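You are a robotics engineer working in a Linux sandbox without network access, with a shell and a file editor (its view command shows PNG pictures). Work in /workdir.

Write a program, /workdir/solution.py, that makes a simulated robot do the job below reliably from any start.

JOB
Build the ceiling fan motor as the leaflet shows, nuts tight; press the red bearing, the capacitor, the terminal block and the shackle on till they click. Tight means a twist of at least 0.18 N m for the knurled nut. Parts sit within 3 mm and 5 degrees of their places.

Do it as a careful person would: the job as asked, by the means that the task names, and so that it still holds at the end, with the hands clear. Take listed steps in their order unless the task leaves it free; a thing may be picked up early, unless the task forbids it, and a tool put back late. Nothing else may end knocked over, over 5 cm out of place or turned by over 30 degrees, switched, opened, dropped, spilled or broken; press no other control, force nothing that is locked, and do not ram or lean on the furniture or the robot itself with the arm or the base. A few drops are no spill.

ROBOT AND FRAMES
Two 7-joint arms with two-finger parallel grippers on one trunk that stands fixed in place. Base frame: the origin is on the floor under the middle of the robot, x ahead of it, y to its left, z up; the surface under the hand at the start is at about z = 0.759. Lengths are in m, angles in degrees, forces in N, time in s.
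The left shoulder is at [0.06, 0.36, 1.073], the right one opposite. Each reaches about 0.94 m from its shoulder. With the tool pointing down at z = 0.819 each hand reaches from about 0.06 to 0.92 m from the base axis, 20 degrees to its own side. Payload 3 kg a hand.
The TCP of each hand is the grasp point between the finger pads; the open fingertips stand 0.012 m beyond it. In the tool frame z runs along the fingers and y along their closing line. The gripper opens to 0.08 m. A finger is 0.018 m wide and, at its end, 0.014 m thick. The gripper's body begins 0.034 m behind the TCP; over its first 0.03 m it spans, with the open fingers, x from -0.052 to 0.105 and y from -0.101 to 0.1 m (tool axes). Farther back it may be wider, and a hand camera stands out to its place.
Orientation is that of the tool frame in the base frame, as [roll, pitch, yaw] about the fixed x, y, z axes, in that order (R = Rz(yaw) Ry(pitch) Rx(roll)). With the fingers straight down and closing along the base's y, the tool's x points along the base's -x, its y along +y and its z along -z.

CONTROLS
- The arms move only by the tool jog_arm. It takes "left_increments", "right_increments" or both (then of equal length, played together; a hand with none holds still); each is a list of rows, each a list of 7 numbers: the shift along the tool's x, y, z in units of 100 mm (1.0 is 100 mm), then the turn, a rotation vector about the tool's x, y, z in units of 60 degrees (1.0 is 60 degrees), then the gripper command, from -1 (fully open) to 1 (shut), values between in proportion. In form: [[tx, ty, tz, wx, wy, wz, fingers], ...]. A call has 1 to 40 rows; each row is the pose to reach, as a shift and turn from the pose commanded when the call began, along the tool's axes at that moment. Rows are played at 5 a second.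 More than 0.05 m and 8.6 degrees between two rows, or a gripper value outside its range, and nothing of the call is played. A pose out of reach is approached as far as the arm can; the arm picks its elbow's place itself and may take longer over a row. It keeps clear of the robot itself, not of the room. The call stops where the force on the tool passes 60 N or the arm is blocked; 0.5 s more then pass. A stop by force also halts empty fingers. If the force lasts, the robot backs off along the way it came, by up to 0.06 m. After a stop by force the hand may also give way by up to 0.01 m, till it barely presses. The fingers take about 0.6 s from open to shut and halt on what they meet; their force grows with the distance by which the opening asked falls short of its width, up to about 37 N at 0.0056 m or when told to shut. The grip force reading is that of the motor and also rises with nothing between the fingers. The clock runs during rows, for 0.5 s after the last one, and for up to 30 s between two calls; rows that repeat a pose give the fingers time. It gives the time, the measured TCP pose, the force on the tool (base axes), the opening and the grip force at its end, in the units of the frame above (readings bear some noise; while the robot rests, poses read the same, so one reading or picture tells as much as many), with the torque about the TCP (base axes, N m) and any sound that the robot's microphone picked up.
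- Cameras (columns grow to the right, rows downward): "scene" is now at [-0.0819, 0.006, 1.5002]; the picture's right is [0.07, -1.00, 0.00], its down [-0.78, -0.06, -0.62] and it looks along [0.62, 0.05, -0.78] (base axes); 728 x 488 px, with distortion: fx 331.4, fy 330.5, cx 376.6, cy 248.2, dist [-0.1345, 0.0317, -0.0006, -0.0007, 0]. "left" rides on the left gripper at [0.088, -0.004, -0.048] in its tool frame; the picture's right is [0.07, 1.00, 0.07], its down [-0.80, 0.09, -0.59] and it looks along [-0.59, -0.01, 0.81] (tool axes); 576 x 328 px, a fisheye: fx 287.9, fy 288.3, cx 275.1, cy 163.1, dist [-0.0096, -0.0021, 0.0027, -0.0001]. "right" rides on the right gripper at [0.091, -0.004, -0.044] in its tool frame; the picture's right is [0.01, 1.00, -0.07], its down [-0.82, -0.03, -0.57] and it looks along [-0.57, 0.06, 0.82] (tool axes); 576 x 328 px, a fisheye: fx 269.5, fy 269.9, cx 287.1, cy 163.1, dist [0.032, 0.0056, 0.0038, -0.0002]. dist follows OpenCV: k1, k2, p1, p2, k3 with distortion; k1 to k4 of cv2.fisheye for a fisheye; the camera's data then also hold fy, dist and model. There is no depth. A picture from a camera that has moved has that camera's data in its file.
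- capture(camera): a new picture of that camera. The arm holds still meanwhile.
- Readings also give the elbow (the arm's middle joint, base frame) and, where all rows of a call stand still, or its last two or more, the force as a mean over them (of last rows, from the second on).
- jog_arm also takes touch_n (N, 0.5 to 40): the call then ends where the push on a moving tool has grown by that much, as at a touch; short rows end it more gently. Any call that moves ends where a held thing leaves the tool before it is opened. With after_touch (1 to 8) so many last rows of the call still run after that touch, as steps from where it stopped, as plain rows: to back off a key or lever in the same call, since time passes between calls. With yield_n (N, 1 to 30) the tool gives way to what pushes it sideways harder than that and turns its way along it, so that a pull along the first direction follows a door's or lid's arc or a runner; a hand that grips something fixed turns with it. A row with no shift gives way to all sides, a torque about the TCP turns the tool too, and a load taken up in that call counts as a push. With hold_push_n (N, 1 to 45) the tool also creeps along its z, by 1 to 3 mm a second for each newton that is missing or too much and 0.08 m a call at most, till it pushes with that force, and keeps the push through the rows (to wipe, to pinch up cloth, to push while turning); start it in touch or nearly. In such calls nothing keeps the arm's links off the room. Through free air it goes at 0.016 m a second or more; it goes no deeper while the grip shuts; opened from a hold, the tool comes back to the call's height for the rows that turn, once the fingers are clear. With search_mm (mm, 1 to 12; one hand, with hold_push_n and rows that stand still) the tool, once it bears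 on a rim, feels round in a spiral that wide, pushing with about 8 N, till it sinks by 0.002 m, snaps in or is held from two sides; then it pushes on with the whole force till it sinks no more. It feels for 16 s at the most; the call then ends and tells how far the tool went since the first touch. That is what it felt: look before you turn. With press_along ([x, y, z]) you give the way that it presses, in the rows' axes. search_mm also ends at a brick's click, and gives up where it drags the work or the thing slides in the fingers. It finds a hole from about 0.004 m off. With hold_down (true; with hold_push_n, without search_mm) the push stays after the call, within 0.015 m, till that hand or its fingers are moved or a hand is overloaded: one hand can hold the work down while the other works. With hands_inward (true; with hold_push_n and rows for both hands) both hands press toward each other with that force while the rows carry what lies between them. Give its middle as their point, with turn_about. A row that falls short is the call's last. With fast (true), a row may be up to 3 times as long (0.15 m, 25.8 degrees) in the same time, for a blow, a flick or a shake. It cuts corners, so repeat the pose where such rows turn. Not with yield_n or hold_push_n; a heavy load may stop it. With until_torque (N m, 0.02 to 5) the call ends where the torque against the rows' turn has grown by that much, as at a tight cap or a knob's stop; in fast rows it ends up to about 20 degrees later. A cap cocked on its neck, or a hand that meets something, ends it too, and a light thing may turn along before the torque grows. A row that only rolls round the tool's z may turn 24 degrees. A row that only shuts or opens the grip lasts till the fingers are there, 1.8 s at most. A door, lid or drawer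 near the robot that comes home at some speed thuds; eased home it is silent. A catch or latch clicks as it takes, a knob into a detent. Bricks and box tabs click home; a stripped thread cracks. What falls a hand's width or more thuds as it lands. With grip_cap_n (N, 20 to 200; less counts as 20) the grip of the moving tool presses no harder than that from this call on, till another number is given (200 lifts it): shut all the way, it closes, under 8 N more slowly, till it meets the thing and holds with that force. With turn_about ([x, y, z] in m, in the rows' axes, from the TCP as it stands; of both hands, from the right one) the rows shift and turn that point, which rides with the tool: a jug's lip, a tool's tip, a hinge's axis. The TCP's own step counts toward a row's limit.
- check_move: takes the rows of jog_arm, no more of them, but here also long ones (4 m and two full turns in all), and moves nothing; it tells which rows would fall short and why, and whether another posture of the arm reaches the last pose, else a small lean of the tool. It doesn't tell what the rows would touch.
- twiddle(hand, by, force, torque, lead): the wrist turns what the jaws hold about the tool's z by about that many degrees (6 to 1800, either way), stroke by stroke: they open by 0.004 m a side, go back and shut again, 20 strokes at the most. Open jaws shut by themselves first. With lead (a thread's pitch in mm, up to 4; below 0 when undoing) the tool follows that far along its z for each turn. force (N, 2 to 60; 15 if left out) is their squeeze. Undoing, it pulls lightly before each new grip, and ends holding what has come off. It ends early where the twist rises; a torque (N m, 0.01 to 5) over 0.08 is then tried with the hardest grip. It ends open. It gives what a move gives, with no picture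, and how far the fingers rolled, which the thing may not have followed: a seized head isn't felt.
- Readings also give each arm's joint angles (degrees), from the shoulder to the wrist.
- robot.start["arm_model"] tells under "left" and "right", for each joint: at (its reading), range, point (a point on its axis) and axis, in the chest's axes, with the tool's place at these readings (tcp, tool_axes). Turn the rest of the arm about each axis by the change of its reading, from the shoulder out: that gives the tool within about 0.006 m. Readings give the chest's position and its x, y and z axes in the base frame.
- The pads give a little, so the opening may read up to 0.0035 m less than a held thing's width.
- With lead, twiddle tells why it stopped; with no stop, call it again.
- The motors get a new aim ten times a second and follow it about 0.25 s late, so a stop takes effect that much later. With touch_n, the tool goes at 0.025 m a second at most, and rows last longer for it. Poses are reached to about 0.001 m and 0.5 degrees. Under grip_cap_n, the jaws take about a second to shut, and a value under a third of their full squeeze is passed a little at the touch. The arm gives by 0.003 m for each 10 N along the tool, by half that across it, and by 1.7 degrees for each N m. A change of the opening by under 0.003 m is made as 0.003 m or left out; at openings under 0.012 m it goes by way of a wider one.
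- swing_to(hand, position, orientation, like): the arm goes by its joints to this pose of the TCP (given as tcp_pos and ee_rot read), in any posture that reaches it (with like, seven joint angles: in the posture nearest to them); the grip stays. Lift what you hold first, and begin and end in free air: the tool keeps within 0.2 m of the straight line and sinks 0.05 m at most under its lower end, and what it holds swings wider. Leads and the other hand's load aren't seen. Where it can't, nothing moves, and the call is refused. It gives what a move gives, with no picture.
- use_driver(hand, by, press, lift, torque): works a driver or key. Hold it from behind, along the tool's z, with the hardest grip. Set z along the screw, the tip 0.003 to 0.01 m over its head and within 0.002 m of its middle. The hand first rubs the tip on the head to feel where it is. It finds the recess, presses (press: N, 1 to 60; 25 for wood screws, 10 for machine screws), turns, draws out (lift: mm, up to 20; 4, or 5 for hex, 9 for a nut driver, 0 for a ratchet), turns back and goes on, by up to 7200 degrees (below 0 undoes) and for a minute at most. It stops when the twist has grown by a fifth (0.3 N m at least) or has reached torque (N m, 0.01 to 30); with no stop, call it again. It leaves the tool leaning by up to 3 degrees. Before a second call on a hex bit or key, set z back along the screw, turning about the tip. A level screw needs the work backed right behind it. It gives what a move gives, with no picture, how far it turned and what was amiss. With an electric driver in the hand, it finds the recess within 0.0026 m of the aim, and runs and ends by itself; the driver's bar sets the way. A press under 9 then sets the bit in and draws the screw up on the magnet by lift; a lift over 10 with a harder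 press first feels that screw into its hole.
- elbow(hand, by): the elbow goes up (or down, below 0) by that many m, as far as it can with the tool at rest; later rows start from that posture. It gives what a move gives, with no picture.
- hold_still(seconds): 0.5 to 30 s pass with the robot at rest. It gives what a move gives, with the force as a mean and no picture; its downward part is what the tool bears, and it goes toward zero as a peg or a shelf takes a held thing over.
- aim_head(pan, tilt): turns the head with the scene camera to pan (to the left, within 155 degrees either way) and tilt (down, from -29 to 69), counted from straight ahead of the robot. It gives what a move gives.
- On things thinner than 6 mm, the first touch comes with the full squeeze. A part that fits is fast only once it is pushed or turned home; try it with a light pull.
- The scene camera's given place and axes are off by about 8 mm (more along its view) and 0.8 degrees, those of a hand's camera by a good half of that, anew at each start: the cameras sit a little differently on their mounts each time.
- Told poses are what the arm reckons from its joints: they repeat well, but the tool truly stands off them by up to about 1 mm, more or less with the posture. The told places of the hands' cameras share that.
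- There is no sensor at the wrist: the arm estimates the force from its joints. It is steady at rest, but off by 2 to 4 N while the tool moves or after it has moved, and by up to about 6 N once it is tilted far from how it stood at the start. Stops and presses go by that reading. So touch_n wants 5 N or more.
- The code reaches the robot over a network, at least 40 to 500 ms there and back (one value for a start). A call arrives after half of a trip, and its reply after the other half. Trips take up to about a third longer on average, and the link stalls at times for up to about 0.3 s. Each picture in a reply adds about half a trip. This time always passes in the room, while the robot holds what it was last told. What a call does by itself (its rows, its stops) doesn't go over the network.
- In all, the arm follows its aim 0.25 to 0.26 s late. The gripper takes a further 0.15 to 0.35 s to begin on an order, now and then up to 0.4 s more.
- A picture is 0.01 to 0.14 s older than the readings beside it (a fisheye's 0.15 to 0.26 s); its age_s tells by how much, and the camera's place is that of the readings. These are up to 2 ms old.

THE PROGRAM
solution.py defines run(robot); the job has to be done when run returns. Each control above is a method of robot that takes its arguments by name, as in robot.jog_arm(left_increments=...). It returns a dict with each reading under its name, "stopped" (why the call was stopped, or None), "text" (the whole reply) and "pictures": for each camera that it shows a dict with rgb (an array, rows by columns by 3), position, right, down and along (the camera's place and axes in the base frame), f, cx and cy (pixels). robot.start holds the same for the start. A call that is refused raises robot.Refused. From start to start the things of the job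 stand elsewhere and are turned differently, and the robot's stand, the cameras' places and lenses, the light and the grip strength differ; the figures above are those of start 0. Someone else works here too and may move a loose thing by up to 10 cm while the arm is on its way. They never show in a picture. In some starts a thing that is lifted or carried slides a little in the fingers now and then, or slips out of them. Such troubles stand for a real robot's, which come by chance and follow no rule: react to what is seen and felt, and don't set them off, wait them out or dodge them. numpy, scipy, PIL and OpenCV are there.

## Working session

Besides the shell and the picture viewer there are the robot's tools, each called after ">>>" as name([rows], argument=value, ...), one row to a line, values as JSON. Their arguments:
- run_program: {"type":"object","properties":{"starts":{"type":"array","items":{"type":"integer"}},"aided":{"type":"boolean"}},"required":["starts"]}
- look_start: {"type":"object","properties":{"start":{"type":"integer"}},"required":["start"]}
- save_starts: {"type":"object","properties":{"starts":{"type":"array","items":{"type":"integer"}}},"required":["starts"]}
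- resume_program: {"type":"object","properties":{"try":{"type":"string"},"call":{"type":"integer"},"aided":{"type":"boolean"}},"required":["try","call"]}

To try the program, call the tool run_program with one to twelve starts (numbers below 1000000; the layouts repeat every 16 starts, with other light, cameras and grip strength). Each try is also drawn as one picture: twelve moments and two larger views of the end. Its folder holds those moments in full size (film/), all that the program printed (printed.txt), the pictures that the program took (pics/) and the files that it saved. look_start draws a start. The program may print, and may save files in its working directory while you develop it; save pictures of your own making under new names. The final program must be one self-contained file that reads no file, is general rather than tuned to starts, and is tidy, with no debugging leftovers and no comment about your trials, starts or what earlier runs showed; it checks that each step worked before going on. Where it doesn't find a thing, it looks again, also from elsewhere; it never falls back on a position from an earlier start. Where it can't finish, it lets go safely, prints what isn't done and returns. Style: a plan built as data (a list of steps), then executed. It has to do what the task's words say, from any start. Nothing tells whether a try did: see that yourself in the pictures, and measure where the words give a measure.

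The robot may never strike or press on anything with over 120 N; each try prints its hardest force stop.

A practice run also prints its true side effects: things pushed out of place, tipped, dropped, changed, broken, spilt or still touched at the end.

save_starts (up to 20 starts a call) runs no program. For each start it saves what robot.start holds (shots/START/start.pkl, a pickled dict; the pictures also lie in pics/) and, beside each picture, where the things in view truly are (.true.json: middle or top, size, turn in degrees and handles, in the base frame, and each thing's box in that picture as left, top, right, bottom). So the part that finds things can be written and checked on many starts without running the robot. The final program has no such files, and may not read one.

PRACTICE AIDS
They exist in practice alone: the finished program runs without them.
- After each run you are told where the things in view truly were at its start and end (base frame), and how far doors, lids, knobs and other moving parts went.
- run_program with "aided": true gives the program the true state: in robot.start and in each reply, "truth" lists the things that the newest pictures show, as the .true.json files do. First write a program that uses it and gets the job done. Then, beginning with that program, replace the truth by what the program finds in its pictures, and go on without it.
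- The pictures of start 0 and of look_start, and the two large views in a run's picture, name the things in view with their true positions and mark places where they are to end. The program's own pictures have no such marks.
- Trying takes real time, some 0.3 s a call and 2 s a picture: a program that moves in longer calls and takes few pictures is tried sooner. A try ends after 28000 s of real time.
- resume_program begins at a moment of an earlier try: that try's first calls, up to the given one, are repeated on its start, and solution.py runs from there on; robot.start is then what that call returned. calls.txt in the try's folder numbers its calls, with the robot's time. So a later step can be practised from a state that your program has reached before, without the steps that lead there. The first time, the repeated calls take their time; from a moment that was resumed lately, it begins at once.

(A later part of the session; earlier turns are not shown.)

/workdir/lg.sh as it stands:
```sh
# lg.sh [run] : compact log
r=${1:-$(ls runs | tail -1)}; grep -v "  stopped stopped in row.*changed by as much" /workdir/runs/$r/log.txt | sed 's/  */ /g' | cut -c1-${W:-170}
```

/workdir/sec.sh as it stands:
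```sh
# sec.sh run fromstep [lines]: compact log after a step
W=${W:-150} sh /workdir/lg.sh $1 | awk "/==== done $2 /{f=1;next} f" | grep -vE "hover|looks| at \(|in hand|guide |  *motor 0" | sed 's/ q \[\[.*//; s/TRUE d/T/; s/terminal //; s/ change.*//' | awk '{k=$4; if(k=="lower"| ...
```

>>> run_program(starts=[65,68,69,70,71,72,73,74,75,76,77,78])

```text
start 65: the program ran to its end; ended at 2273 s after 1269 calls; force stops 0; side effects: none; picture: runs/048_start65/film.png
truly, at the start (base frame, m): rotor ring middle [0.698, -0.165, 0.777], turned -92.0 degrees; rewound stator middle [0.696, -0.336, 0.829], turned -92.0 degrees; brass spacer middle [0.576, -0.224, 0.774], turned -92.0 degrees; blue sealed bearing middle [0.578, -0.169, 0.774], turned -92.0 degrees; upper motor cover middle [0.59, 0.433, 0.788], turned -87.0 degrees; red fibre washer middle [0.681, 0.268, 0.779], turned -178.0 degrees; red fibre washer middle [0.688, 0.224, 0.779], turned -171.0 degrees; red fibre washer middle [0.637, 0.265, 0.779], turned -178.0 degrees; red fibre washer middle [0.635, 0.223, 0.779], turned -22.0 degrees; black nylon collar middle [0.469, -0.349, 0.776], turned -173.0 degrees; capacitor carrier middle [0.505, -0.162, 0.787], turned -92.0 degrees; red sealed bearing middle [0.58, -0.109, 0.774], turned -92.0 degrees; knurled nut middle [0.457, 0.184, 0.771], turned -115.0 degrees; knurled nut middle [0.585, 0.213, 0.781], turned 22.0 degrees; knurled nut middle [0.583, 0.273, 0.781], turned -131.0 degrees; knurled nut middle [0.518, 0.203, 0.781], turned 24.0 degrees
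truly, at the end (base frame, m): rewound stator middle [0.59, 0.051, 0.847], turned -90.0 degrees; upper motor cover middle [0.59, 0.052, 0.832], turned -92.0 degrees; red fibre washer middle [0.527, 0.118, 0.82], turned 143.0 degrees; red fibre washer middle [0.653, -0.016, 0.82], turned 160.0 degrees; red fibre washer middle [0.522, -0.012, 0.82], turned -148.0 degrees; red fibre washer middle [0.657, 0.114, 0.819], turned -5.0 degrees; black nylon collar middle [0.59, 0.051, 0.858], turned -170.0 degrees; capacitor carrier middle [0.59, 0.051, 0.876], turned -92.0 degrees; knurled nut middle [0.527, 0.118, 0.832], turned -149.0 degrees; knurled nut middle [0.523, -0.012, 0.832], turned 22.0 degrees; knurled nut middle [0.657, 0.114, 0.832], turned 150.0 degrees; knurled nut middle [0.653, -0.016, 0.832], turned -54.0 degrees; can capacitor middle [0.589, 0.015, 0.892], turned -41.0 degrees; terminal block middle [0.591, 0.089, 0.88], turned -91.0 degrees; hanging shackle middle [0.59, 0.051, 0.915], turned -91.0 degrees; wound stator middle [0.836, 0.412, 0.901], turned 130.0 degrees
The motor is built.
sounds 167:snap 1054:snap 1137:snap 1245:snap | notes ['43:NOTE height -0.36 (-4.4 1.1 8.0) ', '72:NOTE height 1.49 (-1.2 -0.8 6.2) ', '192:NOTE spread 0.00 11.30 28.50 -4.30', '453:SLID 0.46 (0.0 0.0 0.5) 0.00 0.44', '944:NOTE swing off (0.2 -0.1 -0.4 0.2 0.2 -0'] | maxF 43 pics 222 cpu 172

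start 68: the program ran to its end; ended at 2493 s after 1290 calls; force stops 0; side effects: none; picture: runs/048_start68/film.png
truly, at the start (base frame, m): rotor ring middle [0.59, -0.154, 0.776], turned -91.0 degrees; rewound stator middle [0.59, -0.325, 0.828], turned -91.0 degrees; brass spacer middle [0.469, -0.214, 0.773], turned -91.0 degrees; blue sealed bearing middle [0.47, -0.159, 0.773], turned -91.0 degrees; upper motor cover middle [0.469, 0.43, 0.787], turned 66.0 degrees; red fibre washer middle [0.568, 0.255, 0.778], turned 179.0 degrees; red fibre washer middle [0.567, 0.206, 0.778], turned 179.0 degrees; red fibre washer middle [0.521, 0.259, 0.778], turned 167.0 degrees; red fibre washer middle [0.524, 0.204, 0.778], turned -15.0 degrees; black nylon collar middle [0.426, -0.297, 0.775], turned -26.0 degrees; capacitor carrier middle [0.397, -0.153, 0.786], turned -91.0 degrees; red sealed bearing middle [0.471, -0.099, 0.773], turned -91.0 degrees; knurled nut middle [0.444, 0.259, 0.78], turned -102.0 degrees; knurled nut middle [0.471, 0.19, 0.78], turned 110.0 degrees; knurled nut middle [0.348, 0.129, 0.77], turned -99.0 degrees; knurled nut middle [0.402, 0.243, 0.78], turned 107.0 degrees
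truly, at the end (base frame, m): rewound stator middle [0.479, 0.061, 0.846], turned -93.0 degrees; upper motor cover middle [0.479, 0.06, 0.83], turned 88.0 degrees; red fibre washer middle [0.542, -0.007, 0.818], turned 119.0 degrees; red fibre washer middle [0.546, 0.123, 0.818], turned -163.0 degrees; red fibre washer middle [0.416, 0.127, 0.818], turned 115.0 degrees; red fibre washer middle [0.412, -0.003, 0.818], turned -167.0 degrees; black nylon collar middle [0.479, 0.061, 0.856], turned -23.0 degrees; capacitor carrier middle [0.479, 0.061, 0.874], turned -93.0 degrees; knurled nut middle [0.412, -0.002, 0.831], turned -169.0 degrees; knurled nut middle [0.416, 0.128, 0.831], turned 92.0 degrees; knurled nut middle [0.542, -0.007, 0.831], turned -174.0 degrees; knurled nut middle [0.546, 0.124, 0.831], turned 64.0 degrees; can capacitor middle [0.477, 0.025, 0.891], turned 119.0 degrees; terminal block middle [0.481, 0.099, 0.877], turned 88.0 degrees; hanging shackle middle [0.479, 0.061, 0.914], turned -92.0 degrees; wound stator middle [0.722, 0.425, 0.9], turned 130.0 degrees
slide on the brass spacer: the right arm did not get through (stopped in row 7 (right hand): the held thing left the tool; the commanded pose is now the measured one)
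The motor is built.
sounds 175:snap 1090:snap 1171:snap 1267:snap | notes ['42:NOTE height -0.90 (-1.1 2.3 6.6) ', '80:NOTE height -0.08 (-3.1 -0.8 6.8) ', '200:NOTE spread 0.00 11.20 35.30 -4.80', '207:SLID 0.75 (0.0 0.0 1.0) 0.00 0.64'] | maxF 21 pics 237 cpu 167

start 69: the program ran to its end; ended at 2328 s after 1418 calls; force stops 0; side effects: none; picture: runs/048_start69/film.png
truly, at the start (base frame, m): rotor ring middle [0.674, -0.283, 0.768], turned -90.0 degrees; rewound stator middle [0.676, -0.454, 0.82], turned -90.0 degrees; brass spacer middle [0.554, -0.345, 0.765], turned -90.0 degrees; blue sealed bearing middle [0.554, -0.29, 0.765], turned -90.0 degrees; upper motor cover middle [0.547, 0.272, 0.778], turned 56.0 degrees; red fibre washer middle [0.657, 0.14, 0.768], turned -166.0 degrees; red fibre washer middle [0.657, 0.093, 0.768], turned -166.0 degrees; red fibre washer middle [0.604, 0.136, 0.768], turned -173.0 degrees; red fibre washer middle [0.615, 0.092, 0.768], turned -3.0 degrees; black nylon collar middle [0.497, -0.508, 0.767], turned -103.0 degrees; capacitor carrier middle [0.481, -0.285, 0.778], turned -90.0 degrees; red sealed bearing middle [0.554, -0.23, 0.765], turned -90.0 degrees; knurled nut middle [0.538, 0.129, 0.771], turned -110.0 degrees; knurled nut middle [0.431, 0.051, 0.762], turned 91.0 degrees; knurled nut middle [0.425, 0.13, 0.762], turned 76.0 degrees; knurled nut middle [0.427, -0.033, 0.762], turned 93.0 degrees
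truly, at the end (base frame, m): rewound stator middle [0.56, -0.069, 0.838], turned -91.0 degrees; upper motor cover middle [0.56, -0.07, 0.823], turned -2.0 degrees; red fibre washer middle [0.623, -0.136, 0.811], turned 133.0 degrees; red fibre washer middle [0.626, -0.006, 0.811], turned -157.0 degrees; red fibre washer middle [0.497, -0.003, 0.811], turned 77.0 degrees; red fibre washer middle [0.493, -0.133, 0.811], turned 95.0 degrees; black nylon collar middle [0.56, -0.069, 0.849], turned -100.0 degrees; capacitor carrier middle [0.56, -0.069, 0.866], turned -90.0 degrees; knurled nut middle [0.623, -0.136, 0.823], turned 178.0 degrees; knurled nut middle [0.496, -0.003, 0.823], turned 90.0 degrees; knurled nut middle [0.626, -0.006, 0.823], turned 41.0 degrees; knurled nut middle [0.493, -0.133, 0.823], turned 35.0 degrees; can capacitor middle [0.559, -0.105, 0.884], turned -99.0 degrees; terminal block middle [0.56, -0.031, 0.869], turned -90.0 degrees; hanging shackle middle [0.56, -0.069, 0.906], turned 89.0 degrees; wound stator middle [0.796, 0.298, 0.892], turned 131.0 degrees
stand the stator in the bearing: the right arm did not get through (stopped in row 4 (right hand): the held thing left the tool; the commanded pose is now the measured one)
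put on washer 2: the washer slipped out
put on washer 2: the washer has moved
put on washer 4: the right arm did not get through (stopped in row 15 (right hand): the held thing left the tool; the commanded pose is now the measured one)
put on washer 4: the left arm did not get through (stopped in row 21 (left hand): the held thing left the tool; the commanded pose is now the measured one)
The motor is built.
sounds 167:snap 1235:snap 1293:snap 1394:snap | notes ['39:NOTE height -0.01 (-2.0 0.6 5.1) ', '77:NOTE height -0.64 (-0.5 -0.8 4.9) ', '192:NOTE spread 0.00 11.60 31.10 -6.70', '199:SLID 0.83 (0.0 0.0 0.5) 0.00 0.80', '509:SLID 0.55 (-0.1 0.0 0.5) 0.00 0.55', '548:SLID 0.74 (0.1 0.0 0.5) 0.00 0.70', '838:SLID 0.61 (0.0 0.0 0.5) 0.00 0.61'] | maxF 40 pics 259 cpu 202

start 70: the program ran to its end; ended at 2203 s after 1322 calls; force stops 0; side effects: none; picture: runs/048_start70/film.png
truly, at the start (base frame, m): rotor ring middle [0.56, -0.183, 0.774], turned -85.0 degrees; rewound stator middle [0.579, -0.353, 0.826], turned -85.0 degrees; brass spacer middle [0.447, -0.257, 0.772], turned -85.0 degrees; blue sealed bearing middle [0.441, -0.202, 0.771], turned -85.0 degrees; upper motor cover middle [0.343, 0.379, 0.785], turned 120.0 degrees; red fibre washer middle [0.484, 0.224, 0.775], turned 166.0 degrees; red fibre washer middle [0.49, 0.177, 0.775], turned -13.0 degrees; red fibre washer middle [0.444, 0.218, 0.775], turned -175.0 degrees; red fibre washer middle [0.45, 0.171, 0.775], turned 17.0 degrees; black nylon collar middle [0.327, -0.316, 0.771], turned 7.0 degrees; capacitor carrier middle [0.368, -0.204, 0.785], turned -85.0 degrees; red sealed bearing middle [0.436, -0.142, 0.771], turned -85.0 degrees; knurled nut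 middle [0.27, 0.22, 0.769], turned 117.0 degrees; knurled nut middle [0.368, 0.239, 0.778], turned 91.0 degrees; knurled nut middle [0.288, 0.026, 0.769], turned 180.0 degrees; knurled nut middle [0.312, 0.171, 0.778], turned -163.0 degrees
truly, at the end (base frame, m): rewound stator middle [0.426, 0.018, 0.845], turned -87.0 degrees; upper motor cover middle [0.426, 0.018, 0.829], turned 94.0 degrees; red fibre washer middle [0.485, 0.088, 0.817], turned 44.0 degrees; red fibre washer middle [0.495, -0.042, 0.817], turned -85.0 degrees; red fibre washer middle [0.366, -0.052, 0.817], turned -145.0 degrees; capacitor carrier middle [0.426, 0.018, 0.873], turned -84.0 degrees; knurled nut middle [0.485, 0.088, 0.829], turned 116.0 degrees; knurled nut middle [0.495, -0.042, 0.829], turned 52.0 degrees; knurled nut middle [0.366, -0.052, 0.829], turned 128.0 degrees; knurled nut middle [0.355, 0.077, 0.829], turned 114.0 degrees; can capacitor middle [0.488, -0.441, 0.779], turned -51.0 degrees; terminal block middle [0.422, 0.056, 0.874], turned 96.0 degrees; hanging shackle middle [0.372, -0.42, 0.779], turned -41.0 degrees; wound stator middle [0.625, 0.407, 0.898], turned 137.0 degrees; motor parts board middle [0.491, -0.272, 0.771], turned -85.0 degrees; left start button middle [0.533, 0.562, 0.767], slid to -0.0 (shut 0.0, open 0.004)
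truly, parts that move: left start button slides from 0 (shut) to 4 (open) mm: -0 at the start, -0 to -0 on the way, -0 at the end
stand the stator in the bearing: the right arm did not get through (stopped in row 8 (right hand): the held thing left the tool; the commanded pose is now the measured one)
put on nut 4: the nut did not go in
press on the capacitor: the right arm did not get through (stopped in row 18 (right hand): the arm was blocked; the commanded pose is now the measured one)
press on the capacitor: the right arm did not get through (stopped in row 20 (right hand): the arm was blocked (hand on something outside); the commanded pose is now the measured one)
press on the capacitor: the right arm did not get through (stopped in row 19 (right hand): the arm was blocked (hand on something outside); the commanded pose is now the measured one)
press on the capacitor: the right arm did not get through (stopped in row 20 (right hand): the arm was blocked (hand on something outside); the commanded pose is now the measured one)
press on the capacitor: the right arm did not get through (stopped in row 20 (right hand): the arm was blocked (hand on something outside); the commanded pose is now the measured one)
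press on the capacitor: the right arm did not get through (stopped in row 19 (right hand): the arm was blocked; the commanded pose is now the measured one)
Not done: press on the capacitor; set the carrier straight; press on the shackle; see that the carrier is still straight
sounds 171:snap 1147:snap | notes ['40:NOTE height -0.36 (-1.8 1.1 8.5) ', '79:NOTE height 0.13 (-1.9 3.0 7.9) ', '196:NOTE spread 0.00 11.20 22.90 -6.50', '275:SLID 0.71 (0.1 0.0 0.0) -1.01 0.63', '473:SLID 0.61 (0.0 0.1 0.5) 0.00 0.58', '542:SLID 0.66 (0.0 0.0 0.5) 0.00 0.63', '677:SLID 0.49 (-2.3 0.0 8.7) 0.00 0.06', '752:SLID 0.29 (-0.5 0.0 0.0) 5.23 0.29', '1064:SLID 0.42 (0.1 0.0 0.5) 0.00 0.37'] | maxF 27 pics 232 cpu 187

start 71: the program ran to its end; ended at 2313 s after 1264 calls; force stops 0; side effects: none; picture: runs/048_start71/film.png
truly, at the start (base frame, m): rotor ring middle [0.555, -0.267, 0.767], turned -93.0 degrees; rewound stator middle [0.551, -0.438, 0.819], turned -93.0 degrees; brass spacer middle [0.433, -0.325, 0.765], turned -93.0 degrees; blue sealed bearing middle [0.435, -0.27, 0.764], turned -93.0 degrees; upper motor cover middle [0.434, 0.312, 0.779], turned 158.0 degrees; red fibre washer middle [0.519, 0.158, 0.769], turned -23.0 degrees; red fibre washer middle [0.516, 0.111, 0.769], turned -156.0 degrees; red fibre washer middle [0.48, 0.164, 0.769], turned 175.0 degrees; red fibre washer middle [0.476, 0.118, 0.769], turned 175.0 degrees; black nylon collar middle [0.324, -0.468, 0.766], turned -120.0 degrees; capacitor carrier middle [0.362, -0.262, 0.778], turned -93.0 degrees; red sealed bearing middle [0.438, -0.21, 0.764], turned -93.0 degrees; knurled nut middle [0.395, 0.17, 0.771], turned -49.0 degrees; knurled nut middle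 [0.404, 0.123, 0.771], turned 113.0 degrees; knurled nut middle [0.332, 0.188, 0.771], turned -41.0 degrees; knurled nut middle [0.321, 0.112, 0.771], turned -112.0 degrees
truly, at the end (base frame, m): rewound stator middle [0.45, -0.049, 0.838], turned -95.0 degrees; upper motor cover middle [0.45, -0.049, 0.822], turned 176.0 degrees; red fibre washer middle [0.519, 0.01, 0.81], turned -154.0 degrees; red fibre washer middle [0.51, -0.119, 0.81], turned 140.0 degrees; red fibre washer middle [0.389, 0.019, 0.81], turned 133.0 degrees; black nylon collar middle [0.45, -0.049, 0.848], turned -121.0 degrees; capacitor carrier middle [0.45, -0.049, 0.866], turned -94.0 degrees; knurled nut middle [0.519, 0.011, 0.823], turned -120.0 degrees; knurled nut middle [0.38, -0.11, 0.823], turned 60.0 degrees; knurled nut middle [0.389, 0.02, 0.822], turned -128.0 degrees; knurled nut middle [0.51, -0.119, 0.823], turned -112.0 degrees; can capacitor middle [0.448, -0.084, 0.884], turned -80.0 degrees; terminal block middle [0.453, -0.011, 0.869], turned -94.0 degrees; hanging shackle middle [0.45, -0.049, 0.905], turned 86.0 degrees; wound stator middle [0.7, 0.308, 0.892], turned 129.0 degrees; motor parts board middle [0.477, -0.347, 0.764], turned -93.0 degrees
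The motor is built.
sounds 174:snap 1055:snap 1113:snap 1241:snap | notes ['39:NOTE height -0.92 (0.4 -1.1 6.2) ', '78:NOTE height 0.35 (0.4 -0.9 6.1) ', '199:NOTE spread 0.00 10.90 38.70 -4.90', '311:SLID 0.80 (-0.1 0.0 0.5) 0.00 0.80', '410:SLID 0.60 (0.0 0.1 0.5) 0.00 0.59', '593:SLID 0.65 (-0.1 0.0 0.5) 0.00 0.58', '1213:SLID 0.76 (0.0 0.0 0.5) 0.00 0.74'] | maxF 40 pics 228 cpu 171

start 72: the program ran to its end; ended at 2051 s after 1222 calls; force stops 0; side effects: none; picture: runs/048_start72/film.png
truly, at the start (base frame, m): rotor ring middle [0.549, -0.151, 0.771], turned -91.0 degrees; rewound stator middle [0.551, -0.322, 0.823], turned -91.0 degrees; brass spacer middle [0.429, -0.213, 0.768], turned -91.0 degrees; blue sealed bearing middle [0.429, -0.158, 0.768], turned -91.0 degrees; upper motor cover middle [0.447, 0.432, 0.782], turned -113.0 degrees; red fibre washer middle [0.521, 0.258, 0.772], turned 173.0 degrees; red fibre washer middle [0.516, 0.211, 0.772], turned -171.0 degrees; red fibre washer middle [0.479, 0.26, 0.772], turned 173.0 degrees; red fibre washer middle [0.475, 0.22, 0.772], turned 2.0 degrees; black nylon collar middle [0.313, -0.292, 0.77], turned -11.0 degrees; capacitor carrier middle [0.356, -0.153, 0.781], turned -91.0 degrees; red sealed bearing middle [0.43, -0.098, 0.768], turned -91.0 degrees; knurled nut middle [0.307, 0.215, 0.765], turned 98.0 degrees; knurled nut middle [0.384, 0.224, 0.774], turned -155.0 degrees; knurled nut middle [0.299, 0.098, 0.765], turned -27.0 degrees; knurled nut middle [0.341, 0.211, 0.774], turned -11.0 degrees
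truly, at the end (base frame, m): rewound stator middle [0.436, 0.064, 0.841], turned -91.0 degrees; upper motor cover middle [0.436, 0.064, 0.825], turned -91.0 degrees; red fibre washer middle [0.499, -0.003, 0.813], turned 110.0 degrees; red fibre washer middle [0.373, 0.131, 0.813], turned 134.0 degrees; red fibre washer middle [0.369, 0.0, 0.813], turned -171.0 degrees; red fibre washer middle [0.503, 0.127, 0.813], turned 0.0 degrees; black nylon collar middle [0.436, 0.064, 0.851], turned -14.0 degrees; capacitor carrier middle [0.436, 0.064, 0.869], turned -91.0 degrees; knurled nut middle [0.369, 0.0, 0.826], turned 65.0 degrees; knurled nut middle [0.372, 0.13, 0.826], turned -161.0 degrees; knurled nut middle [0.499, -0.004, 0.826], turned -117.0 degrees; knurled nut middle [0.502, 0.127, 0.826], turned -76.0 degrees; can capacitor middle [0.436, 0.028, 0.887], turned 42.0 degrees; terminal block middle [0.437, 0.102, 0.872], turned 90.0 degrees; hanging shackle middle [0.436, 0.064, 0.909], turned -91.0 degrees; wound stator middle [0.674, 0.429, 0.895], turned 131.0 degrees
The motor is built.
sounds 170:snap 1055:snap 1113:snap 1199:snap | notes ['42:NOTE height -0.65 (-3.9 0.1 8.1) ', '77:NOTE height -0.52 (-2.4 -0.4 7.6) ', '204:NOTE spread 0.00 11.20 27.70 -4.50', '506:SLID 0.70 (0.0 0.1 0.5) 0.00 0.68', '1045:SLID 0.75 (-0.2 0.0 0.5) 0.00 0.74'] | maxF 34 pics 222 cpu 149

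start 73: the program ran to its end; ended at 1337 s after 727 calls; force stops 0; side effects: none; picture: runs/048_start73/film.png
truly, at the start (base frame, m): rotor ring middle [0.598, -0.232, 0.785], turned -96.0 degrees; rewound stator middle [0.584, -0.403, 0.837], turned -96.0 degrees; brass spacer middle [0.472, -0.283, 0.783], turned -96.0 degrees; blue sealed bearing middle [0.478, -0.228, 0.782], turned -96.0 degrees; upper motor cover middle [0.56, 0.339, 0.797], turned -144.0 degrees; red fibre washer middle [0.626, 0.172, 0.787], turned 141.0 degrees; red fibre washer middle [0.614, 0.126, 0.787], turned 145.0 degrees; red fibre washer middle [0.576, 0.178, 0.787], turned -177.0 degrees; red fibre washer middle [0.572, 0.133, 0.787], turned -179.0 degrees; black nylon collar middle [0.449, -0.461, 0.784], turned 114.0 degrees; capacitor carrier middle [0.406, -0.216, 0.796], turned -96.0 degrees; red sealed bearing middle [0.484, -0.168, 0.782], turned -96.0 degrees; knurled nut middle [0.519, 0.196, 0.789], turned -10.0 degrees; knurled nut middle [0.502, 0.143, 0.789], turned -22.0 degrees; knurled nut middle [0.424, 0.225, 0.789], turned 74.0 degrees; knurled nut middle [0.379, 0.049, 0.78], turned 178.0 degrees
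truly, at the end (base frame, m): rewound stator middle [0.506, -0.01, 0.856], turned -95.0 degrees; upper motor cover middle [0.505, -0.009, 0.84], turned -96.0 degrees; red fibre washer middle [0.564, -0.08, 0.828], turned 111.0 degrees; red fibre washer middle [0.576, 0.049, 0.828], turned 156.0 degrees; red fibre washer middle [0.447, 0.061, 0.828], turned 146.0 degrees; red fibre washer middle [0.434, -0.068, 0.828], turned -131.0 degrees; black nylon collar middle [0.449, -0.461, 0.784], turned 114.0 degrees; capacitor carrier middle [0.406, -0.216, 0.796], turned -96.0 degrees; knurled nut middle [0.474, 0.155, 0.789], turned 2.0 degrees; knurled nut middle [0.577, 0.049, 0.846], turned -33.0 degrees; knurled nut middle [0.564, -0.081, 0.846], turned 72.0 degrees; knurled nut middle [0.447, 0.061, 0.846], turned 177.0 degrees; can capacitor middle [0.368, -0.348, 0.791], turned 3.0 degrees; terminal block middle [0.466, -0.381, 0.787], turned -132.0 degrees; hanging shackle middle [0.398, -0.433, 0.79], turned -143.0 degrees; wound stator middle [0.776, 0.334, 0.909], turned 125.0 degrees
put on nut 4: the nut has moved
put on nut 4: the nut has moved
put on nut 4: the nut has moved
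put on nut 4: the nut has moved
put on nut 4: the nut has moved
put on nut 4: the nut has moved
Not done: put on nut 4; tighten the nuts; slide on the collar; slide on the carrier; press on the terminal block; press on the capacitor; set the carrier straight; press on the shackle; see that the carrier is still straight
sounds 173:snap | notes ['42:NOTE height -0.71 (-0.6 1.4 7.2) ', '77:NOTE height 0.03 (-2.0 -1.5 6.7) ', '199:NOTE spread 0.00 11.20 25.10 -5.90', '206:SLID 0.80 (0.0 0.0 0.5) 0.00 0.79', '580:SLID 0.46 (0.0 0.0 0.5) 0.00 0.44', '601:missing nut [np.float64(0.01539438724255'] | maxF 17 pics 152 cpu 116

start 74: the program ran to its end; ended at 2419 s after 1376 calls; force stops 0; side effects: none; picture: runs/048_start74/film.png
truly, at the start (base frame, m): rotor ring middle [0.551, -0.125, 0.785], turned -84.0 degrees; rewound stator middle [0.572, -0.295, 0.837], turned -84.0 degrees; brass spacer middle [0.438, -0.2, 0.783], turned -84.0 degrees; blue sealed bearing middle [0.433, -0.145, 0.782], turned -84.0 degrees; upper motor cover middle [0.36, 0.443, 0.797], turned 87.0 degrees; red fibre washer middle [0.484, 0.284, 0.787], turned 173.0 degrees; red fibre washer middle [0.482, 0.236, 0.787], turned 4.0 degrees; red fibre washer middle [0.437, 0.275, 0.787], turned 165.0 degrees; red fibre washer middle [0.439, 0.226, 0.787], turned -179.0 degrees; black nylon collar middle [0.375, -0.339, 0.784], turned 12.0 degrees; capacitor carrier middle [0.359, -0.148, 0.796], turned -84.0 degrees; red sealed bearing middle [0.426, -0.086, 0.782], turned -84.0 degrees; knurled nut middle [0.339, 0.279, 0.789], turned -12.0 degrees; knurled nut middle [0.374, 0.233, 0.789], turned -30.0 degrees; knurled nut middle [0.256, 0.257, 0.78], turned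 47.0 degrees; knurled nut middle [0.317, 0.211, 0.789], turned 117.0 degrees
truly, at the end (base frame, m): rewound stator middle [0.413, 0.076, 0.856], turned -82.0 degrees; upper motor cover middle [0.413, 0.076, 0.84], turned 95.0 degrees; red fibre washer middle [0.483, 0.017, 0.828], turned 140.0 degrees; red fibre washer middle [0.472, 0.146, 0.828], turned 5.0 degrees; red fibre washer middle [0.343, 0.136, 0.828], turned 114.0 degrees; red fibre washer middle [0.354, 0.006, 0.828], turned 30.0 degrees; black nylon collar middle [0.413, 0.076, 0.866], turned 10.0 degrees; capacitor carrier middle [0.413, 0.077, 0.884], turned -85.0 degrees; knurled nut middle [0.472, 0.146, 0.84], turned -103.0 degrees; knurled nut middle [0.354, 0.006, 0.841], turned -37.0 degrees; knurled nut middle [0.483, 0.017, 0.84], turned -10.0 degrees; knurled nut middle [0.343, 0.135, 0.84], turned 74.0 degrees; can capacitor middle [0.416, 0.041, 0.901], turned 59.0 degrees; terminal block middle [0.41, 0.115, 0.887], turned -84.0 degrees; hanging shackle middle [0.413, 0.076, 0.923], turned -85.0 degrees; wound stator middle [0.609, 0.466, 0.91], turned 137.0 degrees
slide on the brass spacer: the right arm did not get through (stopped in row 5 (right hand): the held thing left the tool; the commanded pose is now the measured one)
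press on the shackle: the right arm did not get through (stopped in row 8 (right hand): the held thing left the tool; the commanded pose is now the measured one)
The motor is built.
sounds 180:snap 1188:snap 1242:snap 1353:snap | notes ['39:NOTE height -1.78 (-2.0 3.5 8.6) ', '74:NOTE height -0.05 (0.0 0.9 7.4) ', '215:NOTE spread 0.00 11.20 22.80 -2.40', '457:SLID 0.75 (-2.8 0.0 2.8) 0.00 0.39', '1092:SLID 0.61 (-0.3 0.0 1.0) 0.00 0.50', '1236:SLID 0.85 (0.0 0.0 0.5) 0.00 0.82'] | maxF 51 pics 244 cpu 202

start 75: the program ran to its end; ended at 3116 s after 1526 calls; force stops 0; side effects: none; picture: runs/048_start75/film.png
truly, at the start (base frame, m): rotor ring middle [0.691, -0.207, 0.778], turned -95.0 degrees; rewound stator middle [0.677, -0.378, 0.83], turned -95.0 degrees; brass spacer middle [0.565, -0.258, 0.776], turned -95.0 degrees; blue sealed bearing middle [0.571, -0.204, 0.775], turned -95.0 degrees; upper motor cover middle [0.597, 0.475, 0.79], turned -72.0 degrees; red fibre washer middle [0.688, 0.219, 0.78], turned -44.0 degrees; red fibre washer middle [0.688, 0.167, 0.78], turned -27.0 degrees; red fibre washer middle [0.644, 0.222, 0.78], turned -178.0 degrees; red fibre washer middle [0.642, 0.178, 0.78], turned 11.0 degrees; black nylon collar middle [0.458, -0.405, 0.777], turned 136.0 degrees; capacitor carrier middle [0.498, -0.192, 0.789], turned -95.0 degrees; red sealed bearing middle [0.576, -0.144, 0.775], turned -95.0 degrees; knurled nut middle [0.481, 0.259, 0.782], turned -24.0 degrees; knurled nut middle [0.566, 0.164, 0.782], turned -170.0 degrees; knurled nut middle [0.496, 0.18, 0.782], turned 81.0 degrees; knurled nut middle [0.471, 0.097, 0.773], turned -103.0 degrees
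truly, at the end (base frame, m): rewound stator middle [0.597, 0.018, 0.849], turned -99.0 degrees; upper motor cover middle [0.597, 0.017, 0.833], turned -96.0 degrees; red fibre washer middle [0.538, 0.088, 0.821], turned -85.0 degrees; red fibre washer middle [0.654, -0.054, 0.821], turned -60.0 degrees; red fibre washer middle [0.525, -0.041, 0.821], turned -139.0 degrees; red fibre washer middle [0.667, 0.075, 0.821], turned 9.0 degrees; black nylon collar middle [0.597, 0.018, 0.859], turned 138.0 degrees; capacitor carrier middle [0.597, 0.018, 0.876], turned -95.0 degrees; knurled nut middle [0.655, -0.054, 0.833], turned -57.0 degrees; knurled nut middle [0.525, -0.041, 0.833], turned 119.0 degrees; knurled nut middle [0.538, 0.089, 0.833], turned 11.0 degrees; knurled nut middle [0.668, 0.076, 0.833], turned -126.0 degrees; can capacitor middle [0.594, -0.017, 0.895], turned 64.0 degrees; terminal block middle [0.6, 0.056, 0.88], turned -94.0 degrees; hanging shackle middle [0.597, 0.018, 0.916], turned -96.0 degrees; wound stator middle [0.865, 0.36, 0.902], turned 126.0 degrees
press in the red bearing: the red bearing has moved
put on washer 1: the washer did not go in
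press on the capacitor: the capacitor did not go in
The motor is built.
sounds 194:snap 1184:snap 1337:snap 1485:snap | notes ['43:NOTE height -0.68 (-1.5 -0.1 7.4) ', '81:NOTE height -0.28 (1.9 0.5 4.5) ', '220:NOTE spread 0.00 11.50 31.60 -8.40', '227:SLID 0.82 (0.0 0.0 0.5) 0.00 0.78'] | maxF 29 pics 247 cpu 180

start 76: the program ran to its end; ended at 2215 s after 1304 calls; force stops 0; side effects: none; picture: runs/048_start76/film.png
truly, at the start (base frame, m): rotor ring middle [0.54, -0.202, 0.784], turned -91.0 degrees; rewound stator middle [0.541, -0.373, 0.836], turned -91.0 degrees; brass spacer middle [0.419, -0.263, 0.782], turned -91.0 degrees; blue sealed bearing middle [0.42, -0.208, 0.781], turned -91.0 degrees; upper motor cover middle [0.406, 0.404, 0.795], turned -130.0 degrees; red fibre washer middle [0.527, 0.232, 0.785], turned 29.0 degrees; red fibre washer middle [0.526, 0.184, 0.785], turned 179.0 degrees; red fibre washer middle [0.475, 0.231, 0.785], turned 179.0 degrees; red fibre washer middle [0.476, 0.184, 0.785], turned -170.0 degrees; black nylon collar middle [0.371, -0.465, 0.779], turned -165.0 degrees; capacitor carrier middle [0.347, -0.202, 0.795], turned -91.0 degrees; red sealed bearing middle [0.421, -0.148, 0.781], turned -91.0 degrees; knurled nut middle [0.4, 0.25, 0.788], turned 72.0 degrees; knurled nut middle [0.418, 0.175, 0.788], turned 77.0 degrees; knurled nut middle [0.303, 0.172, 0.788], turned -74.0 degrees; knurled nut middle [0.342, 0.257, 0.788], turned 53.0 degrees
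truly, at the end (base frame, m): rewound stator middle [0.428, 0.011, 0.855], turned -91.0 degrees; upper motor cover middle [0.427, 0.011, 0.839], turned 178.0 degrees; red fibre washer middle [0.491, -0.055, 0.827], turned -2.0 degrees; red fibre washer middle [0.364, 0.077, 0.827], turned -37.0 degrees; red fibre washer middle [0.494, 0.075, 0.827], turned -158.0 degrees; black nylon collar middle [0.428, 0.011, 0.865], turned -163.0 degrees; capacitor carrier middle [0.428, 0.011, 0.882], turned -92.0 degrees; knurled nut middle [0.494, 0.075, 0.839], turned -20.0 degrees; knurled nut middle [0.364, 0.078, 0.839], turned -20.0 degrees; knurled nut middle [0.491, -0.055, 0.839], turned -137.0 degrees; knurled nut middle [0.361, -0.052, 0.839], turned 96.0 degrees; can capacitor middle [0.427, -0.025, 0.9], turned 36.0 degrees; terminal block middle [0.43, 0.049, 0.885], turned 89.0 degrees; hanging shackle middle [0.428, 0.011, 0.922], turned -91.0 degrees; wound stator middle [0.669, 0.378, 0.908], turned 130.0 degrees; motor parts board middle [0.464, -0.284, 0.781], turned -91.0 degrees
put on nut 1: the nut has shifted in the fingers
The motor is built.
sounds 174:snap 1150:snap 1203:snap 1281:snap | notes ['42:NOTE height 0.06 (2.2 -2.6 5.9) ', '77:NOTE height -0.35 (0.0 1.0 6.2) ', '200:NOTE spread 0.00 10.90 43.50 -2.60', '207:SLID 0.83 (0.0 0.0 1.0) 0.00 0.58', '434:SLID 0.59 (0.0 0.0 0.5) 0.00 0.59', '1120:SLID 0.62 (0.4 0.0 0.0) -4.46 0.60'] | maxF 38 pics 235 cpu 176

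start 77: the program ran to its end; ended at 2954 s after 1597 calls; force stops 0; side effects: none; picture: runs/048_start77/film.png
truly, at the start (base frame, m): rotor ring middle [0.564, -0.187, 0.78], turned -87.0 degrees; rewound stator middle [0.576, -0.358, 0.832], turned -87.0 degrees; brass spacer middle [0.447, -0.256, 0.778], turned -87.0 degrees; blue sealed bearing middle [0.445, -0.201, 0.777], turned -87.0 degrees; upper motor cover middle [0.4, 0.368, 0.791], turned -82.0 degrees; red fibre washer middle [0.509, 0.232, 0.78], turned 179.0 degrees; red fibre washer middle [0.511, 0.189, 0.78], turned -19.0 degrees; red fibre washer middle [0.464, 0.229, 0.78], turned -8.0 degrees; red fibre washer middle [0.457, 0.187, 0.78], turned -29.0 degrees; black nylon collar middle [0.47, -0.433, 0.779], turned -144.0 degrees; capacitor carrier middle [0.372, -0.2, 0.791], turned -87.0 degrees; red sealed bearing middle [0.442, -0.141, 0.777], turned -87.0 degrees; knurled nut middle [0.392, 0.222, 0.783], turned -108.0 degrees; knurled nut middle [0.298, 0.102, 0.775], turned 172.0 degrees; knurled nut middle [0.314, 0.234, 0.783], turned -177.0 degrees; knurled nut middle [0.305, 0.02, 0.775], turned 102.0 degrees
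truly, at the end (base frame, m): rewound stator middle [0.438, 0.02, 0.851], turned -87.0 degrees; upper motor cover middle [0.437, 0.02, 0.835], turned -88.0 degrees; red fibre washer middle [0.371, 0.082, 0.823], turned 137.0 degrees; red fibre washer middle [0.505, -0.043, 0.823], turned 13.0 degrees; red fibre washer middle [0.375, -0.048, 0.823], turned 111.0 degrees; red fibre washer middle [0.5, 0.087, 0.823], turned -56.0 degrees; black nylon collar middle [0.437, 0.02, 0.861], turned -137.0 degrees; capacitor carrier middle [0.438, 0.021, 0.879], turned -87.0 degrees; knurled nut middle [0.5, 0.087, 0.835], turned -147.0 degrees; knurled nut middle [0.505, -0.043, 0.836], turned 166.0 degrees; knurled nut middle [0.37, 0.083, 0.835], turned 97.0 degrees; knurled nut middle [0.375, -0.047, 0.835], turned -22.0 degrees; can capacitor middle [0.44, -0.016, 0.896], turned -92.0 degrees; terminal block middle [0.436, 0.059, 0.882], turned -87.0 degrees; hanging shackle middle [0.438, 0.02, 0.918], turned -88.0 degrees; wound stator middle [0.655, 0.399, 0.905], turned 134.0 degrees
lay in the rotor ring: the rotor ring is too heavy to be carried level
put on the upper cover: the upper cover did not go in
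put on washer 1: the fingers missed the washer
put on washer 1: the washer did not go in
put on washer 3: the washer did not go in
put on washer 4: there is no way to grip the washer
put on washer 4: there is no way to grip the washer
press on the capacitor: the capacitor slipped out
The motor is built.
sounds 179:snap 1402:snap 1493:snap 1574:snap | notes ['3:NOTE swing off (2.8 0.1 -2.7 -0.1 0.1 0.', '42:NOTE height -0.23 (-2.0 -0.3 6.6) ', '80:NOTE height -0.93 (-0.6 0.0 9.5) ', '206:NOTE spread 1.50 11.40 34.40 -7.50', '297:SLID 0.61 (-0.1 0.0 0.5) 0.00 0.59', '498:SLID 0.77 (-0.4 0.0 0.4) 0.00 0.77', '690:missing nut [np.float64(0.06085463045746', '1020:SLID -0.01 (-4.4 0.1 16.4) 0.00 -0.03'] | maxF 40 pics 271 cpu 319

start 78: the program ran to its end; ended at 2159 s after 1321 calls; force stops 0; side effects: none; picture: runs/048_start78/film.png
truly, at the start (base frame, m): rotor ring middle [0.637, -0.185, 0.782], turned -84.0 degrees; rewound stator middle [0.658, -0.354, 0.834], turned -84.0 degrees; brass spacer middle [0.524, -0.26, 0.779], turned -84.0 degrees; blue sealed bearing middle [0.518, -0.205, 0.779], turned -84.0 degrees; upper motor cover middle [0.438, 0.441, 0.792], turned -23.0 degrees; red fibre washer middle [0.577, 0.22, 0.782], turned 2.0 degrees; red fibre washer middle [0.585, 0.174, 0.782], turned -173.0 degrees; red fibre washer middle [0.534, 0.219, 0.782], turned 15.0 degrees; red fibre washer middle [0.532, 0.164, 0.782], turned -149.0 degrees; black nylon collar middle [0.555, -0.415, 0.781], turned 31.0 degrees; capacitor carrier middle [0.445, -0.208, 0.792], turned -84.0 degrees; red sealed bearing middle [0.512, -0.145, 0.779], turned -84.0 degrees; knurled nut middle [0.378, 0.151, 0.785], turned 174.0 degrees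; knurled nut middle [0.448, 0.134, 0.785], turned -38.0 degrees; knurled nut middle [0.365, 0.011, 0.776], turned -175.0 degrees; knurled nut middle [0.499, 0.197, 0.785], turned -118.0 degrees
truly, at the end (base frame, m): rewound stator middle [0.501, 0.016, 0.853], turned -85.0 degrees; upper motor cover middle [0.501, 0.016, 0.837], turned 5.0 degrees; red fibre washer middle [0.431, 0.076, 0.825], turned -40.0 degrees; red fibre washer middle [0.571, -0.043, 0.825], turned -16.0 degrees; red fibre washer middle [0.442, -0.054, 0.825], turned 35.0 degrees; red fibre washer middle [0.561, 0.086, 0.825], turned -150.0 degrees; capacitor carrier middle [0.501, 0.017, 0.88], turned -84.0 degrees; knurled nut middle [0.431, 0.076, 0.837], turned 114.0 degrees; knurled nut middle [0.442, -0.054, 0.837], turned -48.0 degrees; knurled nut middle [0.561, 0.086, 0.837], turned 94.0 degrees; knurled nut middle [0.571, -0.044, 0.837], turned 164.0 degrees; can capacitor middle [0.505, -0.019, 0.898], turned 83.0 degrees; terminal block middle [0.498, 0.055, 0.883], turned -83.0 degrees; hanging shackle middle [0.501, 0.016, 0.92], turned -85.0 degrees; wound stator middle [0.695, 0.406, 0.906], turned 137.0 degrees; motor parts board middle [0.571, -0.275, 0.779], turned -84.0 degrees
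press on the capacitor: the right arm did not get through (stopped in row 5 (right hand): the held thing left the tool; the commanded pose is now the measured one)
The motor is built.
sounds 173:snap 1086:snap 1179:snap 1298:snap | notes ['42:NOTE height 0.23 (-3.0 2.9 8.1) ', '77:NOTE height 0.17 (-1.8 -0.9 5.6) ', '199:NOTE spread 0.00 11.20 37.00 -7.00', '206:SLID 0.84 (0.0 0.0 0.5) 0.00 0.82'] | maxF 33 pics 233 cpu 191
```

```bash
cd /workdir; cp -r src src_048; cp final.py final_048.py; W=165 sh sec.sh 048_start70 19 9 | cut -c1-165; echo; W=150 sh lg.sh 048_start73 | awk '/==== done 14 /{f=1;next} f' | grep -v " motor 0"| head -12; grep -h ELBOW runs/048*/log.txt | sed 's/[][,]/ /g' | awk '{print $6}' | sort -n | head -5 | tr '\n' ' '
```

```text
1161 1952 p210 examine capacitor 0.58 (486.7 -436.5 779.3) tilt 90.00 yaw -49.21
1161 1952 p210 plan capacitor right cost 14.94 pitch 45.00 open 44.00 yaws -319.21 -275.00 tilts 45.00 45.00 rise 0.00
1166 1962 p211 down (0.0 0.3 0.8) (-0.4 -1.4 -0.4) None
1167 1963 p211 gripped True 25.80 27.00 (0.1 0.3 0.9) 32.30
1171 1969 p212 stopped stopped in row 18 (right hand): the arm was blocked; the commanded pose is now the measured one (491.0 -363.8 819.8) (1.6 -1.1 0.7)
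1171 1969 p212 ELBOW [0.217, -0.4519, 1.344] [-43.0, 20.0, 29.0, 142.0, 55.0, 44.0, -148.0] (491.0 -363.8 819.8)
1172 1970 p212 ELBOW [0.2121, -0.447, 1.3489] [-43.0, 19.0, 30.0, 142.0, 54.0, 45.0, -147.0] (491.5 -363.1 828.1)
1175 1978 p212 lower 7 (0.2 0.1 1.8) F (0.6 0.5 1.2) heard: snap
1176 1979 p212 unload (0.3 0.5 1.1) (468.7 -452.1 779.1)

 643 1160 p136 examine nut 0.33 (473.9 154.5 788.2) tilt 62.09 yaw 80.35 change (0.1 -0.4 -0.4)
 643 1160 p136 plan nut right cost 26.72 pitch 60.00 open 42.00 yaws -265.97 -235.94 tilts 5.60 60.00 rise 1.47
 648 1172 p137 hover 0.10 (-0.8 0.2 0.0) 1.78 (-0.2 0.0 0.0)
 648 1172 p137 TROUBLE put on nut 4 the nut has moved ['attempt', 'do', 'fetch', 'move', 'take']
 657 1190 p139 examine nut 0.32 (474.4 153.9 787.9) tilt 61.74 yaw 53.86 change (0.4 -0.6 -0.3)
 657 1190 p139 plan nut right cost 32.88 pitch 60.00 open 42.00 yaws -262.83 -233.11 tilts 7.29 60.00 rise 1.47
 662 1204 p140 hover 0.09 (-1.5 -0.2 0.0) 1.06 (-0.0 1.2 0.0)
 662 1204 p140 TROUBLE put on nut 4 the nut has moved ['attempt', 'do', 'fetch', 'move', 'take']
 671 1219 p142 examine nut 0.33 (474.2 153.8 787.9) tilt 61.36 yaw 99.66 change (-0.2 -0.1 -0.0)
 671 1219 p142 plan nut right cost 38.67 pitch 60.00 open 42.00 yaws -258.79 -232.59 tilts 2.50 60.00 rise 1.47
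 676 1231 p143 hover 0.10 (-0.1 1.5 0.0) -3.11 (0.4 0.2 0.0)
 676 1231 p143 TROUBLE put on nut 4 the nut has moved ['attempt', 'do', 'fetch', 'move', 'take']
-0.4532 -0.4531 -0.4521 -0.4519 -0.4489 
```

```bash
cd /workdir; ls; ls src; wc -l src/*.py; cat build.sh d.sh lg.sh sec.sh; ls -d tries/* 2>/dev/null | tail -15
```

```text
all.py
build.sh
cal0.py
cs.sh
d.sh
dat.py
data
dims.py
dr.sh
e.py
e1.py
e2.py
e3.py
e4.py
ed.py
exp
f.sh
final.py
final_041.py
final_048.py
geo.py
gu.sh
items.pkl
lg.sh
lib.py
lp.py
mc.sh
meas0.py
mont.py
o1.txt
o2.txt
pics
prep.py
pv.py
runs
sec.sh
shots
solution.py
src
src_041
src_043
src_045
src_048
start0
t1.py
t10.py
t11.py
t12.py
t13.py
t14.py
t2.py
t20.py
t21.py
t22.py
t23.py
t24.py
t25.py
t26.py
t27.py
t3.py
t30.py
t31.py
t32.py
t33.py
t34.py
t35.py
t36.py
t37.py
t4.py
t40.py
t41.py
t42.py
t43.py
t44.py
t45.py
t46.py
t47.py
t48.py
t49.py
t5.py
t50.py
t51.py
t52.py
t53.py
t54.py
t55.py
t56.py
t57.py
t58.py
t59.py
t6.py
t60.py
t61.py
t62.py
t63.py
t64.py
t65.py
t66.py
t67.py
t68.py
t69.py
t7.py
t70.py
t71.py
t72.py
t73.py
t74.py
t75.py
t76.py
t77.py
t78.py
t8.py
t9.py
v
v0.pkl
v1.pkl
v2.pkl
w.sh
wb.py
x.sh
zoom.py
a_head.py
b_model.py
b_parts.py
base0.py
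c_picture.py
d_vision.py
d_wide.py
dev.py
e_arm.py
f_bench.py
g_grasp.py
h_shop.py
i_hold.py
j_steps.py
m_plan.py
survey.py
   118 src/a_head.py
   229 src/b_model.py
    60 src/b_parts.py
    26 src/base0.py
   184 src/c_picture.py
   102 src/d_vision.py
   121 src/d_wide.py
    83 src/dev.py
   206 src/e_arm.py
   300 src/f_bench.py
   216 src/g_grasp.py
   235 src/h_shop.py
   175 src/i_hold.py
   343 src/j_steps.py
    64 src/m_plan.py
    33 src/survey.py
  2495 total
cd /workdir; cat src/a_head.py src/b_model.py src/b_parts.py src/c_picture.py src/d_*.py src/e_arm.py src/[f-m]_*.py > all.py; cat all.py src/dev.py > lib.py; grep -v '# DEV' all.py > final.py
# usage: d.sh [stop] [run n]   (dev build; with run n prints the call to resume from)
cd /workdir; ./build.sh; cp lib.py solution.py
echo "CONF['stop']=${1:-None}" >> solution.py
if [ -n "$2" ]; then echo "CONF['resume']=('$2',$3)" >> solution.py
t=$(grep "==== done $3 " runs/$2/log.txt | awk '{print $1}'); e=$(tail -1 runs/$2/log.txt | awk '{print $1}'); c=$(tail -1 runs/$2/calls.txt | awk '{print $1}')
grep -q " END " runs/$2/log.txt && t=$((t+c-e))
echo "CONF['call']=$t" >> solution.py; echo resume at $t; fi
# lg.sh [run] : compact log
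r=${1:-$(ls runs | tail -1)}; grep -v "  stopped stopped in row.*changed by as much" /workdir/runs/$r/log.txt | sed 's/  */ /g' | cut -c1-${W:-170}
# sec.sh run fromstep [lines]: compact log after a step
W=${W:-150} sh /workdir/lg.sh $1 | awk "/==== done $2 /{f=1;next} f" | grep -vE "hover|looks| at \(|in hand|guide |  *motor 0" | sed 's/ q \[\[.*//; s/TRUE d/T/; s/terminal //; s/ change.*//' | awk '{k=$4; if(k=="lower"||k=="press"){n++; if(n>3){last=$0; next}} else {if(n>3) print "  ..." n " " last; n=0} print}' | head -${3:-40}
```

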